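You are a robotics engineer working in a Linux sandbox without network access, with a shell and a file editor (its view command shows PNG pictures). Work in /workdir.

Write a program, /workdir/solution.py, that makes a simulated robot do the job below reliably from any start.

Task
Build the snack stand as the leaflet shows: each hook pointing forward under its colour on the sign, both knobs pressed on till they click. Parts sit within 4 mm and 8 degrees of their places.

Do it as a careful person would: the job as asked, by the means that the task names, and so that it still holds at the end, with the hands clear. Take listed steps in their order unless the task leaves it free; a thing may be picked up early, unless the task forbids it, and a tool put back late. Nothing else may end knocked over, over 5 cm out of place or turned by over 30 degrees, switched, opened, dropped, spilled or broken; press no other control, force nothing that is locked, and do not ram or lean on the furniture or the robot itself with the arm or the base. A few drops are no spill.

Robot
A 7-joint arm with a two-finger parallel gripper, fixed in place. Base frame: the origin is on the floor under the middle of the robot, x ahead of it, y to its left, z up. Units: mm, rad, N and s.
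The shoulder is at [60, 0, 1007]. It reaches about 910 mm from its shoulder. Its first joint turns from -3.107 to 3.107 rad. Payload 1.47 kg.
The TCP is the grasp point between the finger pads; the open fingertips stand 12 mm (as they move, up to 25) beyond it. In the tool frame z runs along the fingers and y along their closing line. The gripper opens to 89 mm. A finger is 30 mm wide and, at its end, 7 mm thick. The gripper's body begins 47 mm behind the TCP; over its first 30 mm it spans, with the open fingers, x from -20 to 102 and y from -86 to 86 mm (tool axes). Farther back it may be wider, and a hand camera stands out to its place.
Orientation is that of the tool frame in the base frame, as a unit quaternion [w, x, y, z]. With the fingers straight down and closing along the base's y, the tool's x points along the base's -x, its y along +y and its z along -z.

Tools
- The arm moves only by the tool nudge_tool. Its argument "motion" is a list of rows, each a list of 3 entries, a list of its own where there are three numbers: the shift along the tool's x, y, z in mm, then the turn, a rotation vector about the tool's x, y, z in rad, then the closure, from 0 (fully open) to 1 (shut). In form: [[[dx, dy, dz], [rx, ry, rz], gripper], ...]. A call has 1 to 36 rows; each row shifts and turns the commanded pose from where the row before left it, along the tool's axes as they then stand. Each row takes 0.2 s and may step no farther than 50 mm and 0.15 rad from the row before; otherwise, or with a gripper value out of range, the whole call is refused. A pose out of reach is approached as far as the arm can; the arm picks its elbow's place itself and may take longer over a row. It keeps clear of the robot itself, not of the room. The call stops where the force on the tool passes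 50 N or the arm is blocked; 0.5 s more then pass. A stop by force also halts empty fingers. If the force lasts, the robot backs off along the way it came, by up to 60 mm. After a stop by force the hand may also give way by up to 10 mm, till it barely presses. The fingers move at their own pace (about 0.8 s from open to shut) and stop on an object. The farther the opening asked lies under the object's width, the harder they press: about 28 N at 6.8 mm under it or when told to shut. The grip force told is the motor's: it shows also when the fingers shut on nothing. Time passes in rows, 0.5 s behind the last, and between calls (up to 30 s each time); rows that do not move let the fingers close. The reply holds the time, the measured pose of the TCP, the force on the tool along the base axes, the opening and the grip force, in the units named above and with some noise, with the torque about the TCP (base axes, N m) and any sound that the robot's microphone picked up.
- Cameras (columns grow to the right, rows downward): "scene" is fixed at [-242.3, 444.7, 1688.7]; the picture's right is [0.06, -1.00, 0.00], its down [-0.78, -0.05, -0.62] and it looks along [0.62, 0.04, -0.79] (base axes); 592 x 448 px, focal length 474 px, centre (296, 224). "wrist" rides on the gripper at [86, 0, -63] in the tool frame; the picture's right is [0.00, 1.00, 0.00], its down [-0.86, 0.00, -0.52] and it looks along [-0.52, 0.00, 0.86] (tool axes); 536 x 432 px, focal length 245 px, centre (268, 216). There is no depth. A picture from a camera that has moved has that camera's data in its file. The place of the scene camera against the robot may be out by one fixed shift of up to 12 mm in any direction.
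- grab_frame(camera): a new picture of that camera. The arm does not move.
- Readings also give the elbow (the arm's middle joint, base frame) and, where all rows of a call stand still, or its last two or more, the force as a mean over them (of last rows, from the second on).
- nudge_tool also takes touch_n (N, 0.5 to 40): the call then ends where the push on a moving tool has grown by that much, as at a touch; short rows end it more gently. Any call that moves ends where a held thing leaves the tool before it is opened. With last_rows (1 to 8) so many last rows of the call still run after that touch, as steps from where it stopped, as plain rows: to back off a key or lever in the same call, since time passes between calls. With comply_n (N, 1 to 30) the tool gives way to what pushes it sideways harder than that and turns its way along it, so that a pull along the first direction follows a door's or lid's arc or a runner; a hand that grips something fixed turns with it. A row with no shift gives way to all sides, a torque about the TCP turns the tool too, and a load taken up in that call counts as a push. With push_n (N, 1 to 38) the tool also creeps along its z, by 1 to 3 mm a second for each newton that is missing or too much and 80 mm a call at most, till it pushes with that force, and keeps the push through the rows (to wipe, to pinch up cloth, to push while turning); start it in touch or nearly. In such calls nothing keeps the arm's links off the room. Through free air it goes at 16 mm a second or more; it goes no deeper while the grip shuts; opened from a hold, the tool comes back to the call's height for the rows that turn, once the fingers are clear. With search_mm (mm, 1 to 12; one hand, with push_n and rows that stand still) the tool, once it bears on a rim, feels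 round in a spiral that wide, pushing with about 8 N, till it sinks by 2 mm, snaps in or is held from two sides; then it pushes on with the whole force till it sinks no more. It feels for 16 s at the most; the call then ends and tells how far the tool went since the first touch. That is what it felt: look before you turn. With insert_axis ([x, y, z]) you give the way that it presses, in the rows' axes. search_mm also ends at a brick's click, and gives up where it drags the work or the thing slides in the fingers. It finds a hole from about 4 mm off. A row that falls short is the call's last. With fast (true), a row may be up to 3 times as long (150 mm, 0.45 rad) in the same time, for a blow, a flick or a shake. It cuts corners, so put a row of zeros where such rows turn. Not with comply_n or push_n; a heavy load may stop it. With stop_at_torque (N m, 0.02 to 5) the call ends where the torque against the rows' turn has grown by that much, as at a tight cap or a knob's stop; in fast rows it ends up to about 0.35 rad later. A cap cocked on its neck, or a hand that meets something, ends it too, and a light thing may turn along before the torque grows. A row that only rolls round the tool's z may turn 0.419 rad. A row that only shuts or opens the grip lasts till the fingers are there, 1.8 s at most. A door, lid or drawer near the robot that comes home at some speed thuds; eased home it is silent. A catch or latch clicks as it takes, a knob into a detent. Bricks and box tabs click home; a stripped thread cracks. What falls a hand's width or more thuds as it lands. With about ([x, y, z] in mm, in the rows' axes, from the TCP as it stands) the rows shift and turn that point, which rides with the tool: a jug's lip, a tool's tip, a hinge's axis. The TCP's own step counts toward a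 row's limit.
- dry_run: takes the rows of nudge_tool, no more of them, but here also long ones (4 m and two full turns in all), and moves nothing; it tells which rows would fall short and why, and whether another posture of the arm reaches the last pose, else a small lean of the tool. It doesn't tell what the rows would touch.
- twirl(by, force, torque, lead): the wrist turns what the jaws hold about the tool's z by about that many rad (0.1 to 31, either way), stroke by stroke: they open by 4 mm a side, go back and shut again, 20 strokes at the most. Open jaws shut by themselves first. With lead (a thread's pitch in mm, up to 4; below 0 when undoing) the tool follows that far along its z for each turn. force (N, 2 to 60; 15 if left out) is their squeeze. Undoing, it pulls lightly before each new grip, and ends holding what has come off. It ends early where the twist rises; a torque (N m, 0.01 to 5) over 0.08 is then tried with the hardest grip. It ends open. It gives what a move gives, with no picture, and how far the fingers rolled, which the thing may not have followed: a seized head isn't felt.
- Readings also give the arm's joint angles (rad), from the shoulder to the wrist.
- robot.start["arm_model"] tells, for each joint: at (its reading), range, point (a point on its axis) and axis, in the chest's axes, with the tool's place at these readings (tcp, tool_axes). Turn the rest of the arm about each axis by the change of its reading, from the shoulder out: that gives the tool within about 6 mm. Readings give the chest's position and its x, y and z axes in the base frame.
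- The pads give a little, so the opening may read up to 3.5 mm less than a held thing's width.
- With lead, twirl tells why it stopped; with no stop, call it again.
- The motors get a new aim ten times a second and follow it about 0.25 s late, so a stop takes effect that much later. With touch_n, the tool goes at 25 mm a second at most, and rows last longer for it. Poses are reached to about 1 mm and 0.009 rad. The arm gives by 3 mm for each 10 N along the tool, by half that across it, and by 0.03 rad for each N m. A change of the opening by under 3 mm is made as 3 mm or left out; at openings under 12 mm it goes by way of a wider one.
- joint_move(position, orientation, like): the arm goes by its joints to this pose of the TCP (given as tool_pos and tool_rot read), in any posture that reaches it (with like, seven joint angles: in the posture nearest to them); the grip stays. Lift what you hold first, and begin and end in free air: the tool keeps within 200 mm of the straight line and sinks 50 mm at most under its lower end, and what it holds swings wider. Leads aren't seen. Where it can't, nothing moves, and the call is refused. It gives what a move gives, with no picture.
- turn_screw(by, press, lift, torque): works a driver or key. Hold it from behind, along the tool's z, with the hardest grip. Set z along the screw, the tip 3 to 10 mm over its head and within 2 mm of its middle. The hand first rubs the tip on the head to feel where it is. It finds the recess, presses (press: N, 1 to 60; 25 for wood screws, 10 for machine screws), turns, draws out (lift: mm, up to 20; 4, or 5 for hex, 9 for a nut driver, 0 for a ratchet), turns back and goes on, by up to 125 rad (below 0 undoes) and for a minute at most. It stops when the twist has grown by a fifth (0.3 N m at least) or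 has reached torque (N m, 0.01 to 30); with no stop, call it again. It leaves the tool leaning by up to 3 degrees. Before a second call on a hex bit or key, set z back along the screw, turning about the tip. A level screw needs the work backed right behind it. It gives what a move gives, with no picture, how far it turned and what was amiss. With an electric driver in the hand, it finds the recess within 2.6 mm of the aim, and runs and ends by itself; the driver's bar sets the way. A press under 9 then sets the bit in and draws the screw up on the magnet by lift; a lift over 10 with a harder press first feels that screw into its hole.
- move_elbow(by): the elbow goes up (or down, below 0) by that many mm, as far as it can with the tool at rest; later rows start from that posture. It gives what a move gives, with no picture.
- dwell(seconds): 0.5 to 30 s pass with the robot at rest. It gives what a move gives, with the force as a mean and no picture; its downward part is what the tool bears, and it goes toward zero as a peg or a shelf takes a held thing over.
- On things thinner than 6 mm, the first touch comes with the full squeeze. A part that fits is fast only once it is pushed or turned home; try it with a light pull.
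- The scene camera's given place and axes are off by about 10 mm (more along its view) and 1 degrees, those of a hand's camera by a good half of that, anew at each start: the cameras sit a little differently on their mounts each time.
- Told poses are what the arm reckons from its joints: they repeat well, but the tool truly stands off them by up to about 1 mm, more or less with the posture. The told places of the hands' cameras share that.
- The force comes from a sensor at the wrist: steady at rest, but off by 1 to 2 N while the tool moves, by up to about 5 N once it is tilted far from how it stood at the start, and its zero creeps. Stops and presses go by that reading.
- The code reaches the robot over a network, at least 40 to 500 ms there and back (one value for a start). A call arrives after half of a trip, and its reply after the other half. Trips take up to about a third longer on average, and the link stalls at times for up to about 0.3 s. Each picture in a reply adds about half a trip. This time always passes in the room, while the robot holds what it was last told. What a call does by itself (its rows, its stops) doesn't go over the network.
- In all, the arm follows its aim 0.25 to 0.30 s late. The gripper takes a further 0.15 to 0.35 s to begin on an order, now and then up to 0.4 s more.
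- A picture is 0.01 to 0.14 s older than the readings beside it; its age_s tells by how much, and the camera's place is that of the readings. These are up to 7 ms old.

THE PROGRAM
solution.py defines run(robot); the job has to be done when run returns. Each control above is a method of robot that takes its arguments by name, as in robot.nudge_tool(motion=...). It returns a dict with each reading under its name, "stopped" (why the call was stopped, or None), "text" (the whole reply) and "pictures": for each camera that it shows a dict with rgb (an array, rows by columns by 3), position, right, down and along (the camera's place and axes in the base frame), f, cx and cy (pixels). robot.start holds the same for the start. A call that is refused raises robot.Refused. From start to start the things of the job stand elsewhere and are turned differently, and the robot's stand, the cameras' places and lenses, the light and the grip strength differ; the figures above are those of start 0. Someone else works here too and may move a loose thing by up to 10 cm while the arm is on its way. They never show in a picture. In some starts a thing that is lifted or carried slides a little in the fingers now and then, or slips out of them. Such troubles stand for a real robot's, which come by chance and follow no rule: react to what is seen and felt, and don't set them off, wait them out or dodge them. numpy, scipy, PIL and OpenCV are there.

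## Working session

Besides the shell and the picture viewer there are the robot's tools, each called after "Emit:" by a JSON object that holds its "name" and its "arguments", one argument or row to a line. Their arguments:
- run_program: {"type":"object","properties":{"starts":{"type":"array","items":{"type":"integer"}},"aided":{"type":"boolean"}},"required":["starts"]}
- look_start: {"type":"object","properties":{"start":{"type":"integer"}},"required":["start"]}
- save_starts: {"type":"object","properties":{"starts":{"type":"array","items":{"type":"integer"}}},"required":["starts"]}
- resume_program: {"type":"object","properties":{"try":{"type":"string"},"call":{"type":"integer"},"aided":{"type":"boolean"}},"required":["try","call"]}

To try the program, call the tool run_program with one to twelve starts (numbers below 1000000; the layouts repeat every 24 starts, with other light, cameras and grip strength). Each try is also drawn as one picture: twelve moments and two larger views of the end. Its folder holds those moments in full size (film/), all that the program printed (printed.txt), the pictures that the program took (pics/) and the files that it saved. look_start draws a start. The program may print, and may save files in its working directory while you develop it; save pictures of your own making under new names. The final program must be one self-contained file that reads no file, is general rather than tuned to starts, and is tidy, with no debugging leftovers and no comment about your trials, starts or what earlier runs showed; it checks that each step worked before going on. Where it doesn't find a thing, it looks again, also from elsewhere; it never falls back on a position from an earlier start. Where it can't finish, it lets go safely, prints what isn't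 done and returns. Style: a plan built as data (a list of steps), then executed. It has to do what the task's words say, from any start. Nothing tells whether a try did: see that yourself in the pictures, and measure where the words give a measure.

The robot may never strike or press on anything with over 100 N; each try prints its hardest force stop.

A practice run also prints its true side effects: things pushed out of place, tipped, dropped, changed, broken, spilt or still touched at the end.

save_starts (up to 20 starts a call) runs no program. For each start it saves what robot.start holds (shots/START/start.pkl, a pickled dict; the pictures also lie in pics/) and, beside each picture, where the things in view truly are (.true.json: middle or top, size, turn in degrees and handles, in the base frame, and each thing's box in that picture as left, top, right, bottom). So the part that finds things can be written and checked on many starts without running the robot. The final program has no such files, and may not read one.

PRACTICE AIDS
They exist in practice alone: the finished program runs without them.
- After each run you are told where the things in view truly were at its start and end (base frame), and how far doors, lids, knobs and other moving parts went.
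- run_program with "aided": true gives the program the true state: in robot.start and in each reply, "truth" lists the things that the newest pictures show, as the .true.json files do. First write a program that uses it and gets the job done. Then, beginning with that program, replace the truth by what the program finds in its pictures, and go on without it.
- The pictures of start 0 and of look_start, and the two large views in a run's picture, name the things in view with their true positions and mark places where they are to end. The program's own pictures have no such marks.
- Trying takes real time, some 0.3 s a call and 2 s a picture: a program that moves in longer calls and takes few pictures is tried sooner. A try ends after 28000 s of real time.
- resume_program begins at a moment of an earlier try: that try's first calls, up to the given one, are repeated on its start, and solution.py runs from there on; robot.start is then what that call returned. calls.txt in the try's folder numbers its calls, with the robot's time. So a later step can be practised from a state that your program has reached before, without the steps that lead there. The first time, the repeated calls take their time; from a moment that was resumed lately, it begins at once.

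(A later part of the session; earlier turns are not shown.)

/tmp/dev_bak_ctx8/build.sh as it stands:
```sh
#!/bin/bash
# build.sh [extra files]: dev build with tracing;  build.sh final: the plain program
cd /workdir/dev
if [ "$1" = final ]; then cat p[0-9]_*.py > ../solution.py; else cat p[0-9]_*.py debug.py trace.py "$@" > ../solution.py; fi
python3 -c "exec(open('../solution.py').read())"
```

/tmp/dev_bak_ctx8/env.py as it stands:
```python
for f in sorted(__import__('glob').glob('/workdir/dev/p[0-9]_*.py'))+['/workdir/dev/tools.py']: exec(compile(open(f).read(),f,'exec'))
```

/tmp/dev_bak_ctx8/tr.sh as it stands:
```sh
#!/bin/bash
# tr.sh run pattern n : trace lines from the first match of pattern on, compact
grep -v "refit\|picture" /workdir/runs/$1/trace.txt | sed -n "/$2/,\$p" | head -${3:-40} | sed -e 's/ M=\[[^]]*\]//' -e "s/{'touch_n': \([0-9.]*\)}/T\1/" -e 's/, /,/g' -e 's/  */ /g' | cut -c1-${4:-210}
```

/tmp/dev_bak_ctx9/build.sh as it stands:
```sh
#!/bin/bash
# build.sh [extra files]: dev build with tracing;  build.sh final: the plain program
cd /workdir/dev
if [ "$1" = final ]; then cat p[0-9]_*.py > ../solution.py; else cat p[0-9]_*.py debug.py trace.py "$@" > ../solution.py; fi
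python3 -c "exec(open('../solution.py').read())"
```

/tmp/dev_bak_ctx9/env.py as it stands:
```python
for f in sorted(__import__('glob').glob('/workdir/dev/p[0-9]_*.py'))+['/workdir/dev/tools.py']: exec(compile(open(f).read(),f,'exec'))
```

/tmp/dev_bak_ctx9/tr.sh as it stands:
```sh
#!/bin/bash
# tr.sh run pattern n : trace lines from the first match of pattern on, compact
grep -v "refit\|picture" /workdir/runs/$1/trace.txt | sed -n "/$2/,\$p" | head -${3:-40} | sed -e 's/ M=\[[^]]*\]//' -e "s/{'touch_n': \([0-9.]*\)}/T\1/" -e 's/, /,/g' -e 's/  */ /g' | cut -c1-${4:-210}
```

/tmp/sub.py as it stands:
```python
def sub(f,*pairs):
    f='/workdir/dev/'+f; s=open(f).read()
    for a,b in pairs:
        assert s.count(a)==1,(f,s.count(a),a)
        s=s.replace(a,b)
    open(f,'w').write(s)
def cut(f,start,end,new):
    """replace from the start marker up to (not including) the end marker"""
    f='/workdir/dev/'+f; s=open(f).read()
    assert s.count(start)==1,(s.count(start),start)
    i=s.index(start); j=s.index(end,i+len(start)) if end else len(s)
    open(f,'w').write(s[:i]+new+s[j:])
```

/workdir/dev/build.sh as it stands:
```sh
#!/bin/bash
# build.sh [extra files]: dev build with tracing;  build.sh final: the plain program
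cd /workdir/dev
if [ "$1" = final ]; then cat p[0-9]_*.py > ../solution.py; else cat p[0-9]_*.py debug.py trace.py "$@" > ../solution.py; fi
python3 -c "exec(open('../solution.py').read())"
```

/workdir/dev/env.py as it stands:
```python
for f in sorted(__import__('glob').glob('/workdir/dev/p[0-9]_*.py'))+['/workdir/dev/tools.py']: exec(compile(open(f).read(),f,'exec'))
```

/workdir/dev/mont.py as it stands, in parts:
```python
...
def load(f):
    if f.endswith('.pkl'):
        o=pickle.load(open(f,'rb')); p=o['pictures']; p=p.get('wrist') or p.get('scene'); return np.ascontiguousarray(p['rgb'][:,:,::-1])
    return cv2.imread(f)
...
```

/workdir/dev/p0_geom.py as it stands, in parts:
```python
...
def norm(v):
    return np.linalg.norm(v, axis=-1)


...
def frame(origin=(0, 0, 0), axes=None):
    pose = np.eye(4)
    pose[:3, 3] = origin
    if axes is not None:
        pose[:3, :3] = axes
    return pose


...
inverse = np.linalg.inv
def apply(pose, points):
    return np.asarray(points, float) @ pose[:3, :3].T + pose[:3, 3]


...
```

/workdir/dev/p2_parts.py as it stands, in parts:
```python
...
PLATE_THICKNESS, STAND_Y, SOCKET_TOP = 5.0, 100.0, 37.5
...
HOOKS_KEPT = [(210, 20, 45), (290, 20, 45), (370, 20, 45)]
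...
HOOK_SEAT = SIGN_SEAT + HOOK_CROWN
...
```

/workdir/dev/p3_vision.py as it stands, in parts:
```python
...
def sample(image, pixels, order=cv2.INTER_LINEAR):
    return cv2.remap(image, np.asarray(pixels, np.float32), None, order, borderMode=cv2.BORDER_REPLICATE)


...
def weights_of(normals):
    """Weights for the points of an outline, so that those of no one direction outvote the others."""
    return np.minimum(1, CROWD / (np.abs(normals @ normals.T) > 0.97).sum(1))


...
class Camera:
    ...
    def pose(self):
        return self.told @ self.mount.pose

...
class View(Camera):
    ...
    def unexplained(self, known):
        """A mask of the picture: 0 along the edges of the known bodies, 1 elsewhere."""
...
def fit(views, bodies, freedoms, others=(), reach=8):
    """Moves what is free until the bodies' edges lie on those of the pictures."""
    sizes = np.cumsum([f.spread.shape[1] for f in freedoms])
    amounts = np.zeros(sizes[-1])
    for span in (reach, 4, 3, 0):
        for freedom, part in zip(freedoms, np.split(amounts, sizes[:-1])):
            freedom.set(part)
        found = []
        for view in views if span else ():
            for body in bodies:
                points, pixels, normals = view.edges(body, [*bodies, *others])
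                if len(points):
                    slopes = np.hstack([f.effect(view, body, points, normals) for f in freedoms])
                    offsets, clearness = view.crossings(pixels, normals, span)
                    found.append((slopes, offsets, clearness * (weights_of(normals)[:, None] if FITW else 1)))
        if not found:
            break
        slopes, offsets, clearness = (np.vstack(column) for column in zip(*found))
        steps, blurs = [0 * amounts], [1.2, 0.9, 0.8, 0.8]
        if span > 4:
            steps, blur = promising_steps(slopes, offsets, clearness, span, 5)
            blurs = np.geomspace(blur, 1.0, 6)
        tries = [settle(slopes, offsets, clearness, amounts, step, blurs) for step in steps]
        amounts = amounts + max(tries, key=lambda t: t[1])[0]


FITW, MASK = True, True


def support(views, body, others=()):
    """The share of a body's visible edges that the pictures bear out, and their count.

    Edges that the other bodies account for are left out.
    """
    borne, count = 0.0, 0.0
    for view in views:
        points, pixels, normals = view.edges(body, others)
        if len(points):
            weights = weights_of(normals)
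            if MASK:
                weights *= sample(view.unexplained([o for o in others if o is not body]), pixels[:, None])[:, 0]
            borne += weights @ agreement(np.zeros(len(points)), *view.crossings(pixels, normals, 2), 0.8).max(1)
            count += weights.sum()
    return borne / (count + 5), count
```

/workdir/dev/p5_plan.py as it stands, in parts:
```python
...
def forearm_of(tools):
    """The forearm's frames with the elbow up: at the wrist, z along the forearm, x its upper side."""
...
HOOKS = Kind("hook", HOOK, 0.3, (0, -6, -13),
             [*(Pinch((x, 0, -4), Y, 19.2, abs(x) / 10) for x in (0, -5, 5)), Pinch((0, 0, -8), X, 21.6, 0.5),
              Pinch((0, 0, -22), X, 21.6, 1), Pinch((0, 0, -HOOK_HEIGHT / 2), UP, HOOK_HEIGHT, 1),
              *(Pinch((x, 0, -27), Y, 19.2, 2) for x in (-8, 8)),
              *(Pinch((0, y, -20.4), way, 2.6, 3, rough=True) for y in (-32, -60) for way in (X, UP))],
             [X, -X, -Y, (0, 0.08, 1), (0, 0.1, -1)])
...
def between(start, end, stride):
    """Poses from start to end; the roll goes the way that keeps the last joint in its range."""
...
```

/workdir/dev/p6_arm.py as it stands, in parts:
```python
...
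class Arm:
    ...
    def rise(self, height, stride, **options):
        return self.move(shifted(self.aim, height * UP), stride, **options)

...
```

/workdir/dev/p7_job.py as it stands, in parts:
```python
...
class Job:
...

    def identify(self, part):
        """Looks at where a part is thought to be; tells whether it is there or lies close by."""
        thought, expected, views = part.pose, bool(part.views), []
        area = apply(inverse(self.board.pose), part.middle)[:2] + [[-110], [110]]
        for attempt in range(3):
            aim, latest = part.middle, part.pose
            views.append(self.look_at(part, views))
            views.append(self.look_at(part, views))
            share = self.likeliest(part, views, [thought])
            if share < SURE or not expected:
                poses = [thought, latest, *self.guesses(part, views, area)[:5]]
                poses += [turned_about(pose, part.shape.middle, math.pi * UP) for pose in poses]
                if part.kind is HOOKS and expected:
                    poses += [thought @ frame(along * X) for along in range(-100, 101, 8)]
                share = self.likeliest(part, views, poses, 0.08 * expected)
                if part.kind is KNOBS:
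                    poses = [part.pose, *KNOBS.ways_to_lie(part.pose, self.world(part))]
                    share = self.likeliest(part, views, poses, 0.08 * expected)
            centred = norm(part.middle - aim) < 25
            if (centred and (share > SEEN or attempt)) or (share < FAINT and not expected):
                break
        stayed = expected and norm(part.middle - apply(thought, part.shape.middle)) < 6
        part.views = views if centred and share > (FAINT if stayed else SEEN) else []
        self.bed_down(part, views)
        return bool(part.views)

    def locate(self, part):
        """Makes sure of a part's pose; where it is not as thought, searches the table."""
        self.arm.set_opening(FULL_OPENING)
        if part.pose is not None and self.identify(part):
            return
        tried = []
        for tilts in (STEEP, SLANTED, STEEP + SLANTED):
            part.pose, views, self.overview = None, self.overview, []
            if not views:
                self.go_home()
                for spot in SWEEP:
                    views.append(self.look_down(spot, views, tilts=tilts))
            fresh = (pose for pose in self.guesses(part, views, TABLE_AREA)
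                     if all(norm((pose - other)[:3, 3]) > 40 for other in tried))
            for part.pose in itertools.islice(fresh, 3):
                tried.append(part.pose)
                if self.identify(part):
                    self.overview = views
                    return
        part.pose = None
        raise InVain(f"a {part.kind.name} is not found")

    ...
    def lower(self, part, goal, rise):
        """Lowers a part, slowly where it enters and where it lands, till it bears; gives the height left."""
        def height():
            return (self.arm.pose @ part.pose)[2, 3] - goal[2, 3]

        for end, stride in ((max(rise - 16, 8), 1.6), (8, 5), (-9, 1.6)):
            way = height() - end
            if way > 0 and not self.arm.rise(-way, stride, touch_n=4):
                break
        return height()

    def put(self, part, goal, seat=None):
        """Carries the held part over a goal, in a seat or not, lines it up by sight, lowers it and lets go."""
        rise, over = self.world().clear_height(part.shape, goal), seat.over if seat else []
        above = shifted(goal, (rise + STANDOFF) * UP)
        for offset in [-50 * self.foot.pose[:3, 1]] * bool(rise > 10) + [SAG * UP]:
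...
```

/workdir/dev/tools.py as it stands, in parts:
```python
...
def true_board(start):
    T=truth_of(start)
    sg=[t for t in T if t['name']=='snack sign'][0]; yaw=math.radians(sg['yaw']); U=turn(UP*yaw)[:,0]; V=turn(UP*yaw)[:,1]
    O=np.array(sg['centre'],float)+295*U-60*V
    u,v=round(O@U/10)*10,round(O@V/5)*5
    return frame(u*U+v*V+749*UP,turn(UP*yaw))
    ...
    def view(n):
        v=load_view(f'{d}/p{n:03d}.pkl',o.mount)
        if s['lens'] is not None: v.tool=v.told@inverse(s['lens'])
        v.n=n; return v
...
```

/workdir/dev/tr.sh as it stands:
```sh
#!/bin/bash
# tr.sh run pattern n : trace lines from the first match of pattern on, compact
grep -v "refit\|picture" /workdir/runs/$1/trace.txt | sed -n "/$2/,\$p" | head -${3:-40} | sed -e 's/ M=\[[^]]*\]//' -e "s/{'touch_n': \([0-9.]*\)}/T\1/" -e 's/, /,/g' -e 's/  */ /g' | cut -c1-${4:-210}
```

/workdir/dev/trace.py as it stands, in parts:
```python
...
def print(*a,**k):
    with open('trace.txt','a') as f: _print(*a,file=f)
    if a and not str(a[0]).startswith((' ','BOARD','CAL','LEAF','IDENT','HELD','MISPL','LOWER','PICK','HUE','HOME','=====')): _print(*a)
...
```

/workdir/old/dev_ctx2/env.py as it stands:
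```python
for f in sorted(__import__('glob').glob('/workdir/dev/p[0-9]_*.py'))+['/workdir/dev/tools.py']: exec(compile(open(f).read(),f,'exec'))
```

```bash
cd /workdir/dev; cat > /tmp/e1.py <<'E'
exec(open('/tmp/sub.py').read())
sub('p7_job.py',
('''        """Lowers a part, slowly where it enters and where it lands, till it bears; gives the height left."""
        def height():
            return (self.arm.pose @ part.pose)[2, 3] - goal[2, 3]

        for end, stride in ((max(rise - 16, 8), 1.6), (8, 5), (-9, 1.6)):
            way = height() - end
            if way > 0 and not self.arm.rise(-way, stride, touch_n=4):
                break
        return height()
''','''        """Lowers a part, slowly where it enters and where it lands, till it bears; gives the height left.

        A part that seemed to have slid down in the fingers may prove to sit as it was taken.
        """
        def height(pose):
            return (self.arm.pose @ pose)[2, 3] - goal[2, 3]

        doubt = max(height(inverse(self.grasp.grip)) - height(part.pose), 0)
        for end, stride in ((max(rise - 16, 8), 1.6), (8, 5), (-9 - doubt, 1.6)):
            way = height(part.pose) - end
            if way > 0 and not self.arm.rise(-way, stride, touch_n=4):
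                break
        return height(part.pose) + np.clip(-height(part.pose), 0, doubt)
'''),
('''                if part.kind is HOOKS and expected:
                    poses += [thought @ frame(along * X) for along in range(-100, 101, 8)]
''','''                hung = [perch @ frame(along * X) for perch in self.perches(part) for along in range(-104, 105, 8)]
                poses += [pose for pose in hung if norm((pose - thought)[:2, 3]) < 120]
'''),
('''    def identify(self, part):''','''    def perches(self, part):
        """For a hook, its poses in the middle of the bars that it may hang on."""
        if part.kind is not HOOKS:
            return []
        return [self.board.pose @ frame(HOOKS_KEPT[1]), self.foot.pose @ frame((0, STAND_Y, HOOK_SEAT))]

    def identify(self, part):'''),
('''        if part.pose is not None and self.identify(part):
            return
        tried = []
''','''        for part.pose in [part.pose, *self.perches(part)]:
            if part.pose is not None and self.identify(part):
                return
        tried = []
'''))
sub('p3_vision.py',
("clearness * (weights_of(normals)[:, None] if FITW else 1)","clearness * weights_of(normals)[:, None]"),
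("FITW, MASK = True, True\n\n\n",""),
('''            weights = weights_of(normals)
            if MASK:
                weights *= sample(view.unexplained([o for o in others if o is not body]), pixels[:, None])[:, 0]
''','''            mask = view.unexplained([other for other in others if other is not body])
            weights = weights_of(normals) * sample(mask, pixels[:, None])[:, 0]
'''))
E
python3 /tmp/e1.py; cat mkresume.py; grep -n "left the tool" ../runs/023_start21/trace.txt | cut -c1-80; ls ../runs/023_start21/*.pkl | grep -E "s3[0-9][0-9]" | head -20; sed -n 572,583p ../runs/023_start21/trace.txt | cut -c1-150
```

```text
"""mkresume.py RUN CALL [extra.py]: a dev build that goes on from the last saved state at or before CALL"""
import sys,glob,pickle,base64,subprocess,re
run,call=sys.argv[1],int(sys.argv[2])
fs=[f for f in glob.glob(f'/workdir/runs/{run}/s[0-9]*.pkl') if int(re.search(r'/s(\d+)_',f).group(1))<=call]
import os
f=max(fs,key=lambda f:(int(re.search(r'/s(\d+)_',f).group(1)),os.path.getmtime(f))); s=pickle.load(open(f,'rb')); print(f,s.get('step'))
code=f'''
import base64 as _b
_S=_pk.loads(_b.b64decode({base64.b64encode(pickle.dumps(s))!r}))
def _restore(robot):
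    seats=make_seats(); job=Job(robot,seats); s=_S
    job.board=Body(BOARD,s['board']); job.foot=Body(FOOT,s.get('foot',s['board'])); job.leaflet=Body(LEAFLET,s['leaflet']); job.arm.mount.pose=s['mount']; job.arm.lens=s['lens']
    job.arm.closure=s.get('closure',0.0); job.look()
    for k,(seat,(n,p,h)) in enumerate(zip(seats,s['parts'])):
        seat.part.pose,seat.part.held=p,h; seat.part.views=[job.camera] if s['views'][k] else []
        if 'filled' in s: seat.filled,seat.hue=s['filled'][k],s['hues'][k]
    return job,seats
def _go(robot):
    job,seats=_restore(robot); plan=make_plan(seats); names=[p.what for p in plan]
    undone=execute(job,plan[names.index(_S['step']):])
    print("not done:",[u.what for u in undone])
def _run(robot): _go(robot)
'''
open('/tmp/resume.py','w').write(code)
subprocess.run(['/workdir/dev/build.sh','/tmp/resume.py',*sys.argv[3:]])
580:  #326 nudge16  t=581.8 p=[619.7, 223.0, 898.9] F=[-0.5, 0.0, -0.6] M=[-0.02
581:fit the left hook: stopped in row 4: the held thing left the tool; the comma
../runs/023_start21/s302_ident.pkl
../runs/023_start21/s304_step.pkl
../runs/023_start21/s309_ident.pkl
../runs/023_start21/s313_ident.pkl
../runs/023_start21/s318_ident.pkl
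../runs/023_start21/s333_ident.pkl
../runs/023_start21/s358_ident.pkl
../runs/023_start21/s363_ident.pkl
../runs/023_start21/s367_ident.pkl
../runs/023_start21/s394_ident.pkl
../runs/023_start21/s399_ident.pkl
  #319 nudge1  t=564.9 p=[674.1, 125.8, 861.1] F=[-0.9, 0.4, -0.4] M=[-0.08, -0.13, 0.02] o=46.7/0.0 q=[0.0, 0.7, 0.3, 1.5, -0.2, 1.1, -1.4] ez=1209
  #320 nudge25  t=570.6 p=[701.8, 149.1, 846.7] F=[-0.7, 0.7, 0.3] M=[-0.11, -0.13, 0.0] o=46.7/0.1 q=[0.3, 0.8, -0.2, 1.3, 0.2, 1.1, 0.9] ez=1185
  #321 picture wrist
      refit hook 0.62/91 [369.9, 19.6, 45.5] [47, 3, 2]
  #322 nudge1  t=572.0 p=[701.3, 148.1, 848.9] F=[-1.0, 0.4, -0.3] M=[-0.07, -0.15, 0.01] o=46.7/0.0 q=[0.3, 0.7, -0.2, 1.3, 0.2, 1.1, 0.9] ez=1187
  #323 nudge12 {'touch_n': 4} t=575.1 p=[702.9, 150.9, 802.6] F=[-0.8, 0.7, -0.2] M=[-0.11, -0.11, 0.01] o=46.7/0.0 q=[0.3, 0.8, -0.2, 1.3, 0.2, 1.0, 
  #324 nudge1  t=576.7 p=[702.7, 150.8, 802.3] F=[-1.0, 0.7, 0.0] M=[-0.12, -0.14, 0.01] o=18.8/28.1 q=[0.3, 0.8, -0.2, 1.3, 0.2, 1.0, 0.9] ez=1170
  #325 nudge14 {'touch_n': 12} t=580.2 p=[702.6, 151.3, 870.0] F=[-0.7, 0.4, -0.5] M=[-0.06, -0.1, 0.01] o=18.8/27.8 q=[0.3, 0.7, -0.2, 1.3, 0.2, 1.1,
  #326 nudge16  t=581.8 p=[619.7, 223.0, 898.9] F=[-0.5, 0.0, -0.6] M=[-0.02, -0.05, 0.01] o=0.0/22.8 q=[0.5, 0.5, -0.2, 1.6, 0.1, 1.0, 1.1] ez=1242 s
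fit the left hook: stopped in row 4: the held thing left the tool; the commanded pose is now the measured one
HOME twist 0.2
  #327 nudge17  t=585.9 p=[385.4, 356.6, 1108.8] F=[-1.0, 0.1, 0.2] M=[-0.03, -0.11, -0.04] o=0.0/22.3 q=[0.7, -0.3, 0.1, 2.1, 0.0, 0.9, 0.0] ez=1301
```

```bash
cd /workdir/dev; cat > /tmp/x1.py <<'E'
_r0=_restore
def _restore(robot):
    job,seats=_r0(robot)
    p=max((p for p in job.parts if p.kind is HOOKS),key=lambda p:apply(inverse(job.board.pose),p.middle)[0])
    p.pose=job.board.pose@frame((120,-60,32)); p.views=[]; p.fallen=True
    return job,seats
E
python3 mkresume.py 023_start21 318 /tmp/x1.py; sed -n 325,330p ../runs/023_start21/calls.txt | cut -c1-100
```

```text
/workdir/runs/023_start21/s318_ident.pkl fit the left hook
325 580.2 s nudge_tool
326 581.8 s nudge_tool
327 585.9 s nudge_tool
328 586.1 s grab_frame
329 588.7 s nudge_tool
330 593.8 s nudge_tool
```

Emit:
{"name": "resume_program", "arguments": {
  "try": "023_start21",
  "call": 327,
  "aided": true
}}

```text
start 21: the program ran to its end; ended at 1079 s after 264 calls; force stops 0; side effects: none; picture: runs/024_start21/film.png
truly, at the start (base frame, mm): stand post middle [668.0, 315.0, 880.0], turned -45.0 degrees; stand post middle [732.0, 251.0, 880.0], turned -45.0 degrees; packet hook middle [671.0, 120.0, 778.0], turned -45.0 degrees; packet hook middle [558.0, 233.0, 778.0], turned -45.0 degrees; packet hook middle [615.0, 176.0, 778.0], turned -45.0 degrees; hook rail middle [155.0, 559.0, 760.0], turned -98.0 degrees; snack sign middle [262.0, 651.0, 784.0], turned -45.0 degrees; end knob middle [439.0, 262.0, 760.0], turned -49.0 degrees; end knob middle [485.0, 216.0, 760.0], turned -132.0 degrees
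truly, at the end (base frame, mm): stand post middle [410.0, 559.0, 886.0], turned -18.0 degrees; stand post middle [587.0, 382.0, 886.0], turned -35.0 degrees; packet hook middle [411.0, 492.0, 931.0], turned -45.0 degrees; packet hook middle [465.0, 438.0, 933.0], turned -45.0 degrees; packet hook middle [521.0, 382.0, 933.0], turned -45.0 degrees; hook rail middle [498.0, 470.0, 926.0], turned -45.0 degrees; snack sign middle [499.0, 471.0, 972.0], turned -45.0 degrees; end knob middle [410.0, 559.0, 1022.0], turned -108.0 degrees; end knob middle [587.0, 382.0, 1022.0], turned -131.0 degrees; grey work board middle [428.0, 400.0, 761.0], turned -45.0 degrees; stand foot middle [468.0, 440.0, 768.0], turned -45.0 degrees
truly, parts that move: left curtain slides from 0 (shut) to 806 (open) mm: 644.6 at the start, 644.6 to 644.6 on the way, 644.6 at the end
fit the right knob: the arm fell short
not done: []
```

```bash
cd /workdir/dev; ./tr.sh 024_start21 "===== fit the right knob" 32 230 | tail -24; python3 - <<'E'
import pickle
s=pickle.load(open('/workdir/shots/0/start.pkl','rb'))
for j in s['arm_model']['joints'] if 'joints' in s['arm_model'] else s['arm_model']: print(j)
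E
```

```text
 #210 nudge1 t=990.6 p=[492.4,207.4,814.8] F=[-0.7,0.9,-0.7] o=50.7/0.2 q=[-0.2,0.3,0.6,2.2,-0.3,0.7,-1.3] ez=1272
 #211 joint0 t=992.7 p=[492.6,207.0,815.0] F=[-0.7,0.5,-0.3] o=50.7/0.1 q=[0.2,0.3,0.3,2.2,-0.1,0.7,-1.4] ez=1276
 #212 nudge12 t=995.8 p=[493.6,223.2,819.7] F=[-0.5,1.4,-0.6] o=50.7/0.1 q=[0.3,0.3,0.2,2.2,-0.1,0.7,-0.3] ez=1275
 #214 nudge1 t=997.2 p=[493.4,222.2,819.6] F=[-0.9,1.1,-0.2] o=50.7/0.1 q=[0.3,0.3,0.2,2.2,-0.1,0.7,-0.3] ez=1275
 #215 nudge12 T4 t=1000.3 p=[494.3,222.3,775.0] F=[-0.7,1.5,-0.5] o=50.7/0.1 q=[0.3,0.4,0.1,2.2,-0.1,0.6,-0.3] ez=1261
 #216 nudge1 t=1001.8 p=[494.3,222.4,775.3] F=[-0.6,1.5,-0.3] o=22.4/28.2 q=[0.3,0.4,0.1,2.2,-0.1,0.6,-0.3] ez=1261
 #217 nudge10 T12 t=1004.5 p=[493.3,222.3,824.3] F=[-0.6,1.4,-0.5] o=22.4/27.6 q=[0.3,0.3,0.2,2.2,-0.1,0.7,-0.3] ez=1276
 #218 nudge16 t=1008.6 p=[506.3,304.6,1058.1] F=[1.3,-0.3,1.8] o=22.4/27.6 q=[0.3,-0.2,0.3,2.5,3.0,0.7,-3.0] ez=1304
 #219 nudge2 t=1009.7 p=[539.4,338.1,1057.0] F=[1.6,-0.4,1.6] o=22.4/27.7 q=[0.3,-0.1,0.3,2.4,3.1,0.7,-3.1] ez=1303
HELD knob off 1.4 vs grip [ 1.2 0.07 -0.2 ] [ 5.37 0.62 -6.33] 0.74/54 | est-true [0.4,-0.3,-0.4] true [125.0,50.0,297.0] yaw -131.0 tilt 0
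 #221 nudge6 T5 t=1014.6 p=[575.0,373.5,1057.6] F=[1.2,-0.4,1.7] o=22.4/27.9 q=[-1.1,-0.6,1.6,2.2,3.0,0.8,-2.4] ez=1240
HELD knob off 0.5 vs grip [ 0.97 -0.01 0.02] [ 3. -6.99 -6.63] 0.70/70 | est-true [0.3,0.1,-0.8] true [124.0,100.0,298.0] yaw -131.0 tilt 0
MISPLACED [[-0.0,0.3]]
 #223 nudge3 T4 t=1016.5 p=[574.8,372.0,1048.2] F=[1.3,-0.6,2.2] o=22.4/27.5 q=[-1.1,-0.7,1.7,2.2,3.0,0.8,-2.4] ez=1235
 #224 nudge1 T6 t=1017.4 p=[575.2,373.0,1048.3] F=[1.3,-0.9,2.0] o=22.4/27.3 q=[-1.1,-0.7,1.7,2.2,3.0,0.8,-2.4] ez=1235
 #225 nudge6 T4 t=1019.3 p=[575.6,373.3,1038.8] F=[1.2,-0.5,2.4] o=22.4/28.1 q=[-1.2,-0.7,1.7,2.2,3.1,0.8,-2.4] ez=1233
 #226 nudge11 T4 t=1021.5 p=[575.8,373.1,1033.8] F=[1.1,-0.6,3.3] o=22.4/28.0 q=[-1.2,-0.8,1.7,2.2,3.1,0.8,-2.3] ez=1203 stopped in row 7: TOUCH
LOWERED left 2.4 of 16 [125.0,100.9,259.9] [1,7,-1702]
 #227 nudge1 t=1023.0 p=[575.7,373.2,1033.8] F=[1.3,-0.6,2.2] o=50.4/0.0 q=[-1.2,-0.8,1.7,2.2,3.1,0.8,-2.3] ez=1203
 #228 nudge4 t=1024.1 p=[561.9,362.7,1033.9] F=[1.0,-0.5,2.1] o=50.4/0.0 q=[-1.1,-0.9,1.6,2.3,3.1,0.8,-2.2] ez=1196 out of reach,approached as far as the arm can: row 2 (row 2: the arm would meet the robot's body; short by 6.0 mm 
fit the right knob: the arm fell short
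HOME twist 3.1
 #229 nudge3 T5 t=1026.4 p=[561.6,362.5,1064.0] F=[0.7,-0.6,2.2] o=50.4/0.1 q=[-1.0,-0.7,1.5,2.3,3.0,0.8,-2.3] ez=1227
 #230 nudge12 t=1029.5 p=[479.9,360.5,1084.8] F=[0.0,0.4,1.0] o=50.4/0.0 q=[0.4,-0.1,0.5,2.2,1.8,-0.2,-1.7] ez=1304 out of reach,approached as far as the arm can: row 6 (row 6: the arm can't take that pose from this posture; short
at
range
point
axis
slides
tcp
tool_axes
```

```bash
cd /workdir/dev; cat debug.py; cat tools.py | head -60; ls ../runs/023_start20 | head -20
```

```text
import pickle as _pk, time as _time
np.set_printoptions(suppress=True,precision=2,linewidth=200)
class Spy:
    def __init__(s,r):
        s.r=r; s.start=r.start; s.Refused=r.Refused; s.n=0; s.last=r.start; s.truth=r.start.get('truth'); s.tag=''; s.quiet=False
    def __getattr__(s,name):
        f=getattr(s.r,name)
        def call(**k):
            o=f(**k); s.n+=1
            if o.get('truth'): s.truth=o['truth']
            if name=='grab_frame':
                o2=dict(o); o2['tool']=pose_in(s.last); o2['opening']=s.last['opening']; _pk.dump(o2,open(f'p{s.n:03d}.pkl','wb')); print(f'  #{s.n} picture',k['camera'])
            elif 'tool_pos' in o and name!='dry_run':
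                s.last=o
                known=('time_s','tool_pos','tool_rot','ft_force','moment','opening','finger_force','joint angles','elbow','chest','joints allow','mean force')
                extra=[l.replace('the force on the tool changed by as much as was asked; the commanded pose now lies on the row\'s line, as far along as the tool got','TOUCH') for l in o['text'].split('\n') if not l.startswith(known)]
                opt={a:b for a,b in k.items() if a not in('motion','position','orientation','like')}
                if not s.quiet: print(f"  #{s.n} {name[:5]}{len(k.get('motion',[]))} {opt or ''} t={o['time_s']} p={o['tool_pos']} F={o['ft_force']} M={o['moment']} o={o['opening']}/{o['finger_force']} q={np.round(o['joint angles'],1).tolist()} ez={o['elbow'][2]:.0f}",*extra)
            return o
        return call
import pickle,json,sys,glob,time
np.set_printoptions(suppress=True,precision=2,linewidth=170)
def pose_of(r):
    w,x,y,z=r['tool_rot']; return frame(r['tool_pos'],Rotation.from_quat([x,y,z,w]).as_matrix())
def load_start(n): return pickle.load(open(f'/workdir/shots/{n}/start.pkl','rb'))
def load_view(f,mount,cam='wrist',smount=None):
    o=pickle.load(open(f,'rb'))
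    if cam not in o['pictures']: cam='scene'; mount=smount or Mount()
    cp=lambda p:frame(p['position'],Rotation.from_matrix(np.array([p['right'],p['down'],p['along']]).T).as_matrix())
    if 'tool' in o: T=o['tool']
    else:
        s0=load_start(int(f.split('_start')[1].split('/')[0]))
        T=cp(o['pictures'][cam])@inverse(cp(s0['pictures']['wrist']))@pose_of(s0)
    v=View(o['pictures'][cam],mount,T,o.get('opening',88.7)); v.truth=o.get('truth'); v.name=f; v.cam=cam; return v
def draw(view,bodies,others=(),box=None,scale=2,gamma=.7,spacing=3):
    im=(255*(np.clip(view.rgb,0,255)/255)**gamma).astype(np.uint8)[:,:,::-1]
    x0,y0,x1,y1=box or (0,0,im.shape[1],im.shape[0])
    im=cv2.copyMakeBorder(im,400,400,400,400,cv2.BORDER_CONSTANT)[y0+400:y1+400,x0+400:x1+400]
    im=cv2.resize(im,None,fx=scale,fy=scale,interpolation=cv2.INTER_CUBIC)
    for b in bodies:
        pts,px,n=view.edges(b,[*bodies,*others],spacing)
        for p in px:
            q=((p-[x0,y0]+.5)*scale-.5)*16
            cv2.circle(im,(int(q[0]),int(q[1])),int(16*(1 if scale>2.5 else .6)),(0,0,255),-1,cv2.LINE_AA,4)
    return im
def zoom(view,bodies,at,r=40,size=400,others=(),**k):
    c=np.clip(np.round(view.project(np.array([at],float))[0]).astype(int),-100,600)
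    return draw(view,bodies,others,(c[0]-r,c[1]-r,c[0]+r,c[1]+r),size/(2*r),**k)
def label(im,t):
    im=np.ascontiguousarray(im); cv2.putText(im,str(t),(3,13),0,.45,(0,255,255),1,cv2.LINE_AA); return im
def sheet(ims,cols=3,out='/workdir/v/m.png'):
    h=max(i.shape[0] for i in ims); w=max(i.shape[1] for i in ims); rows=(len(ims)+cols-1)//cols
    M=np.zeros((rows*h,cols*w,3),np.uint8)
    for k,i in enumerate(ims): M[k//cols*h:k//cols*h+i.shape[0],k%cols*w:k%cols*w+i.shape[1]]=i
    cv2.imwrite(out,M)
def truth_of(start): return json.load(open(f'/workdir/shots/{start%24}/pics/000_scene.true.json'))['things']
def true_board(start):
    T=truth_of(start)
    sg=[t for t in T if t['name']=='snack sign'][0]; yaw=math.radians(sg['yaw']); U=turn(UP*yaw)[:,0]; V=turn(UP*yaw)[:,1]
    O=np.array(sg['centre'],float)+295*U-60*V
    u,v=round(O@U/10)*10,round(O@V/5)*5
    return frame(u*U+v*V+749*UP,turn(UP*yaw))
def rel(B,p):
    d=inverse(B)@p; return d[:3,3].round(1).tolist(),(rotvec(d)*1000).round().astype(int).tolist()
KINDS={k.name:k for k in (POSTS,RAILS,HOOKS,SIGNS,KNOBS)}
def load_state(f):
    s=pickle.load(open(f,'rb')); d=f.rsplit('/',1)[0]
    class S: pass
    o=S(); o.raw=s; o.mount=Mount(s['mount']); o.board=Body(BOARD,s['board']); o.foot=Body(FOOT,s.get('foot',s['board'])); o.leaflet=Body(LEAFLET,s['leaflet'])
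    o.parts=[Body(KINDS[n].shape,p,h) for n,p,h in s['parts']]
    def view(n):
        v=load_view(f'{d}/p{n:03d}.pkl',o.mount)
        if s['lens'] is not None: v.tool=v.told@inverse(s['lens'])
        v.n=n; return v
    o.view=view
    o.others=lambda p=None:[o.board,o.foot,o.leaflet]+[q for q in o.parts if q.pose is not None and q is not p]
    return o
calls.txt
film
film.png
p001.pkl
p004.pkl
p006.pkl
p009.pkl
p011.pkl
p016.pkl
p018.pkl
p020.pkl
p025.pkl
p030.pkl
p033.pkl
p038.pkl
p040.pkl
p043.pkl
p046.pkl
p049.pkl
p051.pkl
```

```bash
cd /workdir/dev; cat > t_flip.py <<'E'
exec(open('/workdir/dev/env.py').read())
import re
def wrist(T):
    f=forearm_of(T); return (T[...,None,:3,2]@f[...,:3,:3])[...,0,:]
for d in sorted(sum([glob.glob(f'/workdir/runs/{r}_*') for r in sys.argv[1:]],[])):
    try: L=open(d+'/trace.txt').read().splitlines()
    except: continue
    pics=[];moves=[]
    for l in L:
        m=re.match(r'  #(\d+) picture wrist',l)
        if m: pics.append(int(m.group(1)))
        m=re.match(r'  #(\d+) (nudge|joint)(\d+).* p=\[([^]]*)\].* o=([\d.]+).*q=\[([^]]*)\]',l)
        if m: moves.append((int(m.group(1)),m.group(2),int(m.group(3)),np.array(eval(m.group(4))),np.array(eval(m.group(6))),float(m.group(5)),'stopped' in l))
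    for a,b in zip(moves,moves[1:]):
        if b[1]!='nudge' or b[2]<6 or b[6] or not 20<b[5]<24 or abs(a[4][4])>1: continue
        pa=[p for p in pics if p<b[0]]; pb=[p for p in pics if p>b[0]]
        if not pa or not pb: continue
        A,B=(pickle.load(open(f'{d}/p{n:03d}.pkl','rb'))['tool'] for n in (pa[-1],pb[0]))
        A=frame(a[3],A[:3,:3]);B=frame(b[3],B[:3,:3])
        P=between(A,B,30); w=wrist(P)
        if w[0,0]<0<w[-1,0] and abs(len(P)-b[2])<2:
            k=np.argmax(w[:,0]>0)
            print(d[-11:],b[0],'aside %.2f'%w[k,1],'rows',b[2],'q3 %.1f -> %.1f'%(a[4][2],b[4][2]),'q5 %.1f q6 %.1f q7 %.1f'%tuple(b[4][4:]),'FLIP'*int(abs(b[4][4])>1.6))
E
python3 t_flip.py 019 020 023 | sort -k4,4g
```

```text
019_start12 381 aside -0.93 rows 20 q3 0.1 -> -0.6 q5 1.7 q6 1.1 q7 -2.4 FLIP
019_start12 332 aside -0.63 rows 18 q3 0.1 -> -1.3 q5 0.1 q6 -0.9 q7 -0.8 
019_start18 329 aside -0.42 rows 24 q3 -0.3 -> -1.1 q5 0.2 q6 -1.3 q7 0.1 
/019_start6 334 aside -0.37 rows 20 q3 -0.2 -> -1.2 q5 -0.0 q6 -1.3 q7 0.3 
/019_start1 343 aside -0.34 rows 17 q3 0.0 -> 0.1 q5 3.1 q6 0.5 q7 -3.1 FLIP
023_start11 369 aside -0.27 rows 21 q3 -0.0 -> 0.5 q5 3.0 q6 0.8 q7 -2.9 FLIP
/020_start5 367 aside -0.23 rows 20 q3 -0.1 -> -1.5 q5 0.1 q6 -1.1 q7 -0.4 
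/019_start4 299 aside -0.17 rows 28 q3 0.3 -> 1.5 q5 3.0 q6 0.8 q7 -2.6 FLIP
023_start20 390 aside -0.15 rows 16 q3 0.1 -> 0.2 q5 3.0 q6 0.7 q7 -3.0 FLIP
020_start14 324 aside -0.14 rows 24 q3 0.0 -> -0.7 q5 0.1 q6 -1.2 q7 0.2 
023_start16 468 aside -0.12 rows 21 q3 0.0 -> 0.7 q5 0.0 q6 -1.0 q7 0.1 
020_start22 409 aside -0.09 rows 24 q3 -0.1 -> -0.8 q5 -0.2 q6 -1.3 q7 0.2 
020_start22 367 aside -0.08 rows 22 q3 -0.0 -> -0.8 q5 0.0 q6 -1.3 q7 0.1 
023_start10 374 aside -0.05 rows 17 q3 0.2 -> -1.6 q5 -0.1 q6 -1.3 q7 -0.4 
/019_start4 343 aside -0.04 rows 27 q3 0.2 -> -0.6 q5 -0.1 q6 -1.2 q7 0.2 
/019_start6 462 aside -0.04 rows 22 q3 0.1 -> 0.4 q5 -0.1 q6 -1.3 q7 -0.0 
/020_start5 319 aside -0.04 rows 19 q3 0.0 -> -0.3 q5 0.1 q6 -1.3 q7 0.0 
/023_start7 349 aside -0.04 rows 30 q3 0.2 -> 0.3 q5 0.1 q6 -1.0 q7 -0.0 
/019_start6 379 aside -0.02 rows 22 q3 -0.3 -> 0.9 q5 -0.1 q6 -1.3 q7 -0.1 
023_start10 325 aside -0.01 rows 25 q3 0.1 -> 0.0 q5 0.0 q6 -1.2 q7 -0.0 
023_start11 328 aside -0.01 rows 22 q3 0.0 -> -0.2 q5 -0.0 q6 -1.2 q7 0.1 
/023_start7 394 aside -0.00 rows 24 q3 0.0 -> -0.6 q5 -0.2 q6 -1.3 q7 0.1 
/020_start9 357 aside 0.01 rows 21 q3 0.0 -> 0.4 q5 0.1 q6 -1.2 q7 -0.2 
020_start17 367 aside 0.05 rows 21 q3 -0.1 -> 0.4 q5 0.3 q6 -1.3 q7 -0.1 
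/020_start9 403 aside 0.07 rows 18 q3 -0.3 -> -0.4 q5 -3.0 q6 0.7 q7 3.0 FLIP
023_start15 460 aside 0.08 rows 17 q3 -0.1 -> -0.2 q5 -0.2 q6 -1.3 q7 0.1 
/019_start1 388 aside 0.14 rows 24 q3 0.0 -> -1.3 q5 -3.1 q6 0.7 q7 2.2 FLIP
023_start13 360 aside 0.35 rows 22 q3 -0.3 -> -1.3 q5 -0.3 q6 -1.1 q7 0.8 
020_start17 412 aside 0.36 rows 22 q3 0.0 -> 1.0 q5 -0.4 q6 -0.8 q7 0.5 
020_start14 369 aside 0.38 rows 18 q3 -0.1 -> -1.2 q5 -3.1 q6 0.7 q7 2.6 FLIP
019_start23 338 aside 0.87 rows 23 q3 -0.2 -> 0.2 q5 -1.9 q6 1.2 q7 2.4 FLIP
```

```bash
cd /workdir/dev; cat > t_drops.py <<'E'
exec(open('/workdir/dev/env.py').read())
import re
for d in sorted(sum([glob.glob(f'/workdir/runs/{r}_*') for r in sys.argv[1:]],[])):
    try: L=open(d+'/trace.txt').read().splitlines()
    except: continue
    B=true_board(int(d.split('start')[1])); kind=None; wait=False; t0=0; p0=None
    for l in L:
        if l.startswith('PICK'): kind=l.split()[1]; t0=None
        m=re.match(r'  #(\d+) .* t=([\d.]+) p=\[([^]]*)\].* o=([\d.]+)/([\d.]+)',l)
        if m and t0 is None and float(m.group(5))>15 and float(m.group(4))>1: t0=float(m.group(2)); p0=apply(inverse(B),eval(m.group(3))).round()
        if m and 'left the tool' in l:
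            print('\n',d[14:],m.group(1),kind,'from',p0,'after %.1f s'%(float(m.group(2))-t0),'at',apply(inverse(B),eval(m.group(3))).round(),end=' '); wait=True
        if wait and l.startswith('IDENT '+kind+' True'): print('->',l.split(' true ')[1],end=''); wait=False
E
python3 t_drops.py 018 019 020 021 023 024
```

```text
 018_start17 368 knob from [ -8. -95.  28.] after 3.7 s at [-55. -97. 152.] -> [-86.0, 178.0, 2.0] yaw 27.0 tilt 90
 018_start19 260 hook from [210.  19.  52.] after 5.8 s at [113.  19. 171.] -> [183.0, -43.0, 16.0] yaw -72.0 tilt 0
 019_start17 61 knob from [ 149. -140.   26.] after 8.1 s at [ -7. -76.  45.] -> [11.0, -79.0, 15.0] yaw 108.0 tilt 180
 019_start22 127 post from [229. 108. 234.] after 6.5 s at [ 85.  83. 301.] -> [76.0, 30.0, 15.0] yaw 49.0 tilt 90
 019_start22 237 post from [-15.  23.  33.] after 1.9 s at [-15.  23.  65.] -> [75.0, 28.0, 15.0] yaw 47.0 tilt 90
 019_start7 255 hook from [290.  20.  54.] after 4.2 s at [116.  -5. 214.] -> [207.0, -49.0, 11.0] yaw -138.0 tilt 90
 023_start13 319 knob from [ 133. -101.   26.] after 8.0 s at [-123.  -10.  310.] -> [-476.0, -77.0, 3.0] yaw -56.0 tilt 82
 023_start15 141 rail from [-273.  -46.   31.] after 8.0 s at [-35.  26. 262.] -> [-118.0, 11.0, 17.0] yaw -37.0 tilt 0
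 023_start15 334 sign from [-340.   60.   57.] after 3.6 s at [-340.   60.  119.] -> [-294.0, 59.0, 35.0] yaw -45.0 tilt 0
 023_start16 325 knob from [ 152. -134.   28.] after 10.6 s at [-77. -30. 285.] -> [-200.0, -122.0, 11.0] yaw -21.0 tilt 81
 023_start16 350 knob from [-191. -129.   27.] after 2.2 s at [-192. -129.   65.] -> [-199.0, -117.0, 12.0] yaw -5.0 tilt 90
 023_start16 407 knob from [-107.  -97.   28.] after 6.2 s at [ 26. -46. 225.] -> [27.0, -85.0, 14.0] yaw 81.0 tilt 180
 023_start21 326 hook from [370.  19.  53.] after 5.1 s at [261.  11. 150.] 
 023_start7 62 knob from [-137. -152.   26.] after 6.8 s at [-109. -102.   83.] -> [-117.0, -97.0, 13.0] yaw 1.0 tilt 90
```

```bash
cd /workdir/dev; export OMP_NUM_THREADS=1; (timeout 560 python3 t_fall.py 0 25 post rail knob > /tmp/f1.txt 2>&1) & timeout 560 python3 t_fall.py 0 25 hook sign > /tmp/f2.txt 2>&1; wait; wc -l /tmp/f1.txt /tmp/f2.txt; grep -hE "NOGRIP|LOOP|Error" /tmp/f1.txt /tmp/f2.txt | cut -c1-220; cat /tmp/f1.txt /tmp/f2.txt | awk '{print $1, gsub(/via/,"via")}' | sort | uniq -c
```

```text
   75 /tmp/f1.txt
   50 /tmp/f2.txt
  125 total
knob seed 4 n=17 at [172.0, 183.0, 2.0] up [1.0, 0.0, 0.0] : NOGRIP 1s
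knob seed 5 n=12 at [87.0, 69.0, 16.0] up [1.0, 0.0, 0.0] : NOGRIP 1s
knob seed 10 n=17 at [-111.0, 181.0, 2.0] up [1.0, 0.0, 0.0] : NOGRIP 1s
knob seed 21 n=5 at [-21.0, 121.0, 19.0] up [0.0, 0.0, 1.0] : NOGRIP 3s
sign seed 7 n=23 at [-44.0, 24.0, 14.0] up [0.0, -1.0, 0.0] : NOGRIP 1s
      1 hook 0
     17 hook 1
      7 hook 2
     16 knob 0
      9 knob 1
     20 post 0
      5 post 1
     23 rail 0
      2 rail 1
     17 sign 0
      8 sign 1
```

```bash
cd /workdir/dev; ./build.sh inject.py
```

```text
(no output)
```

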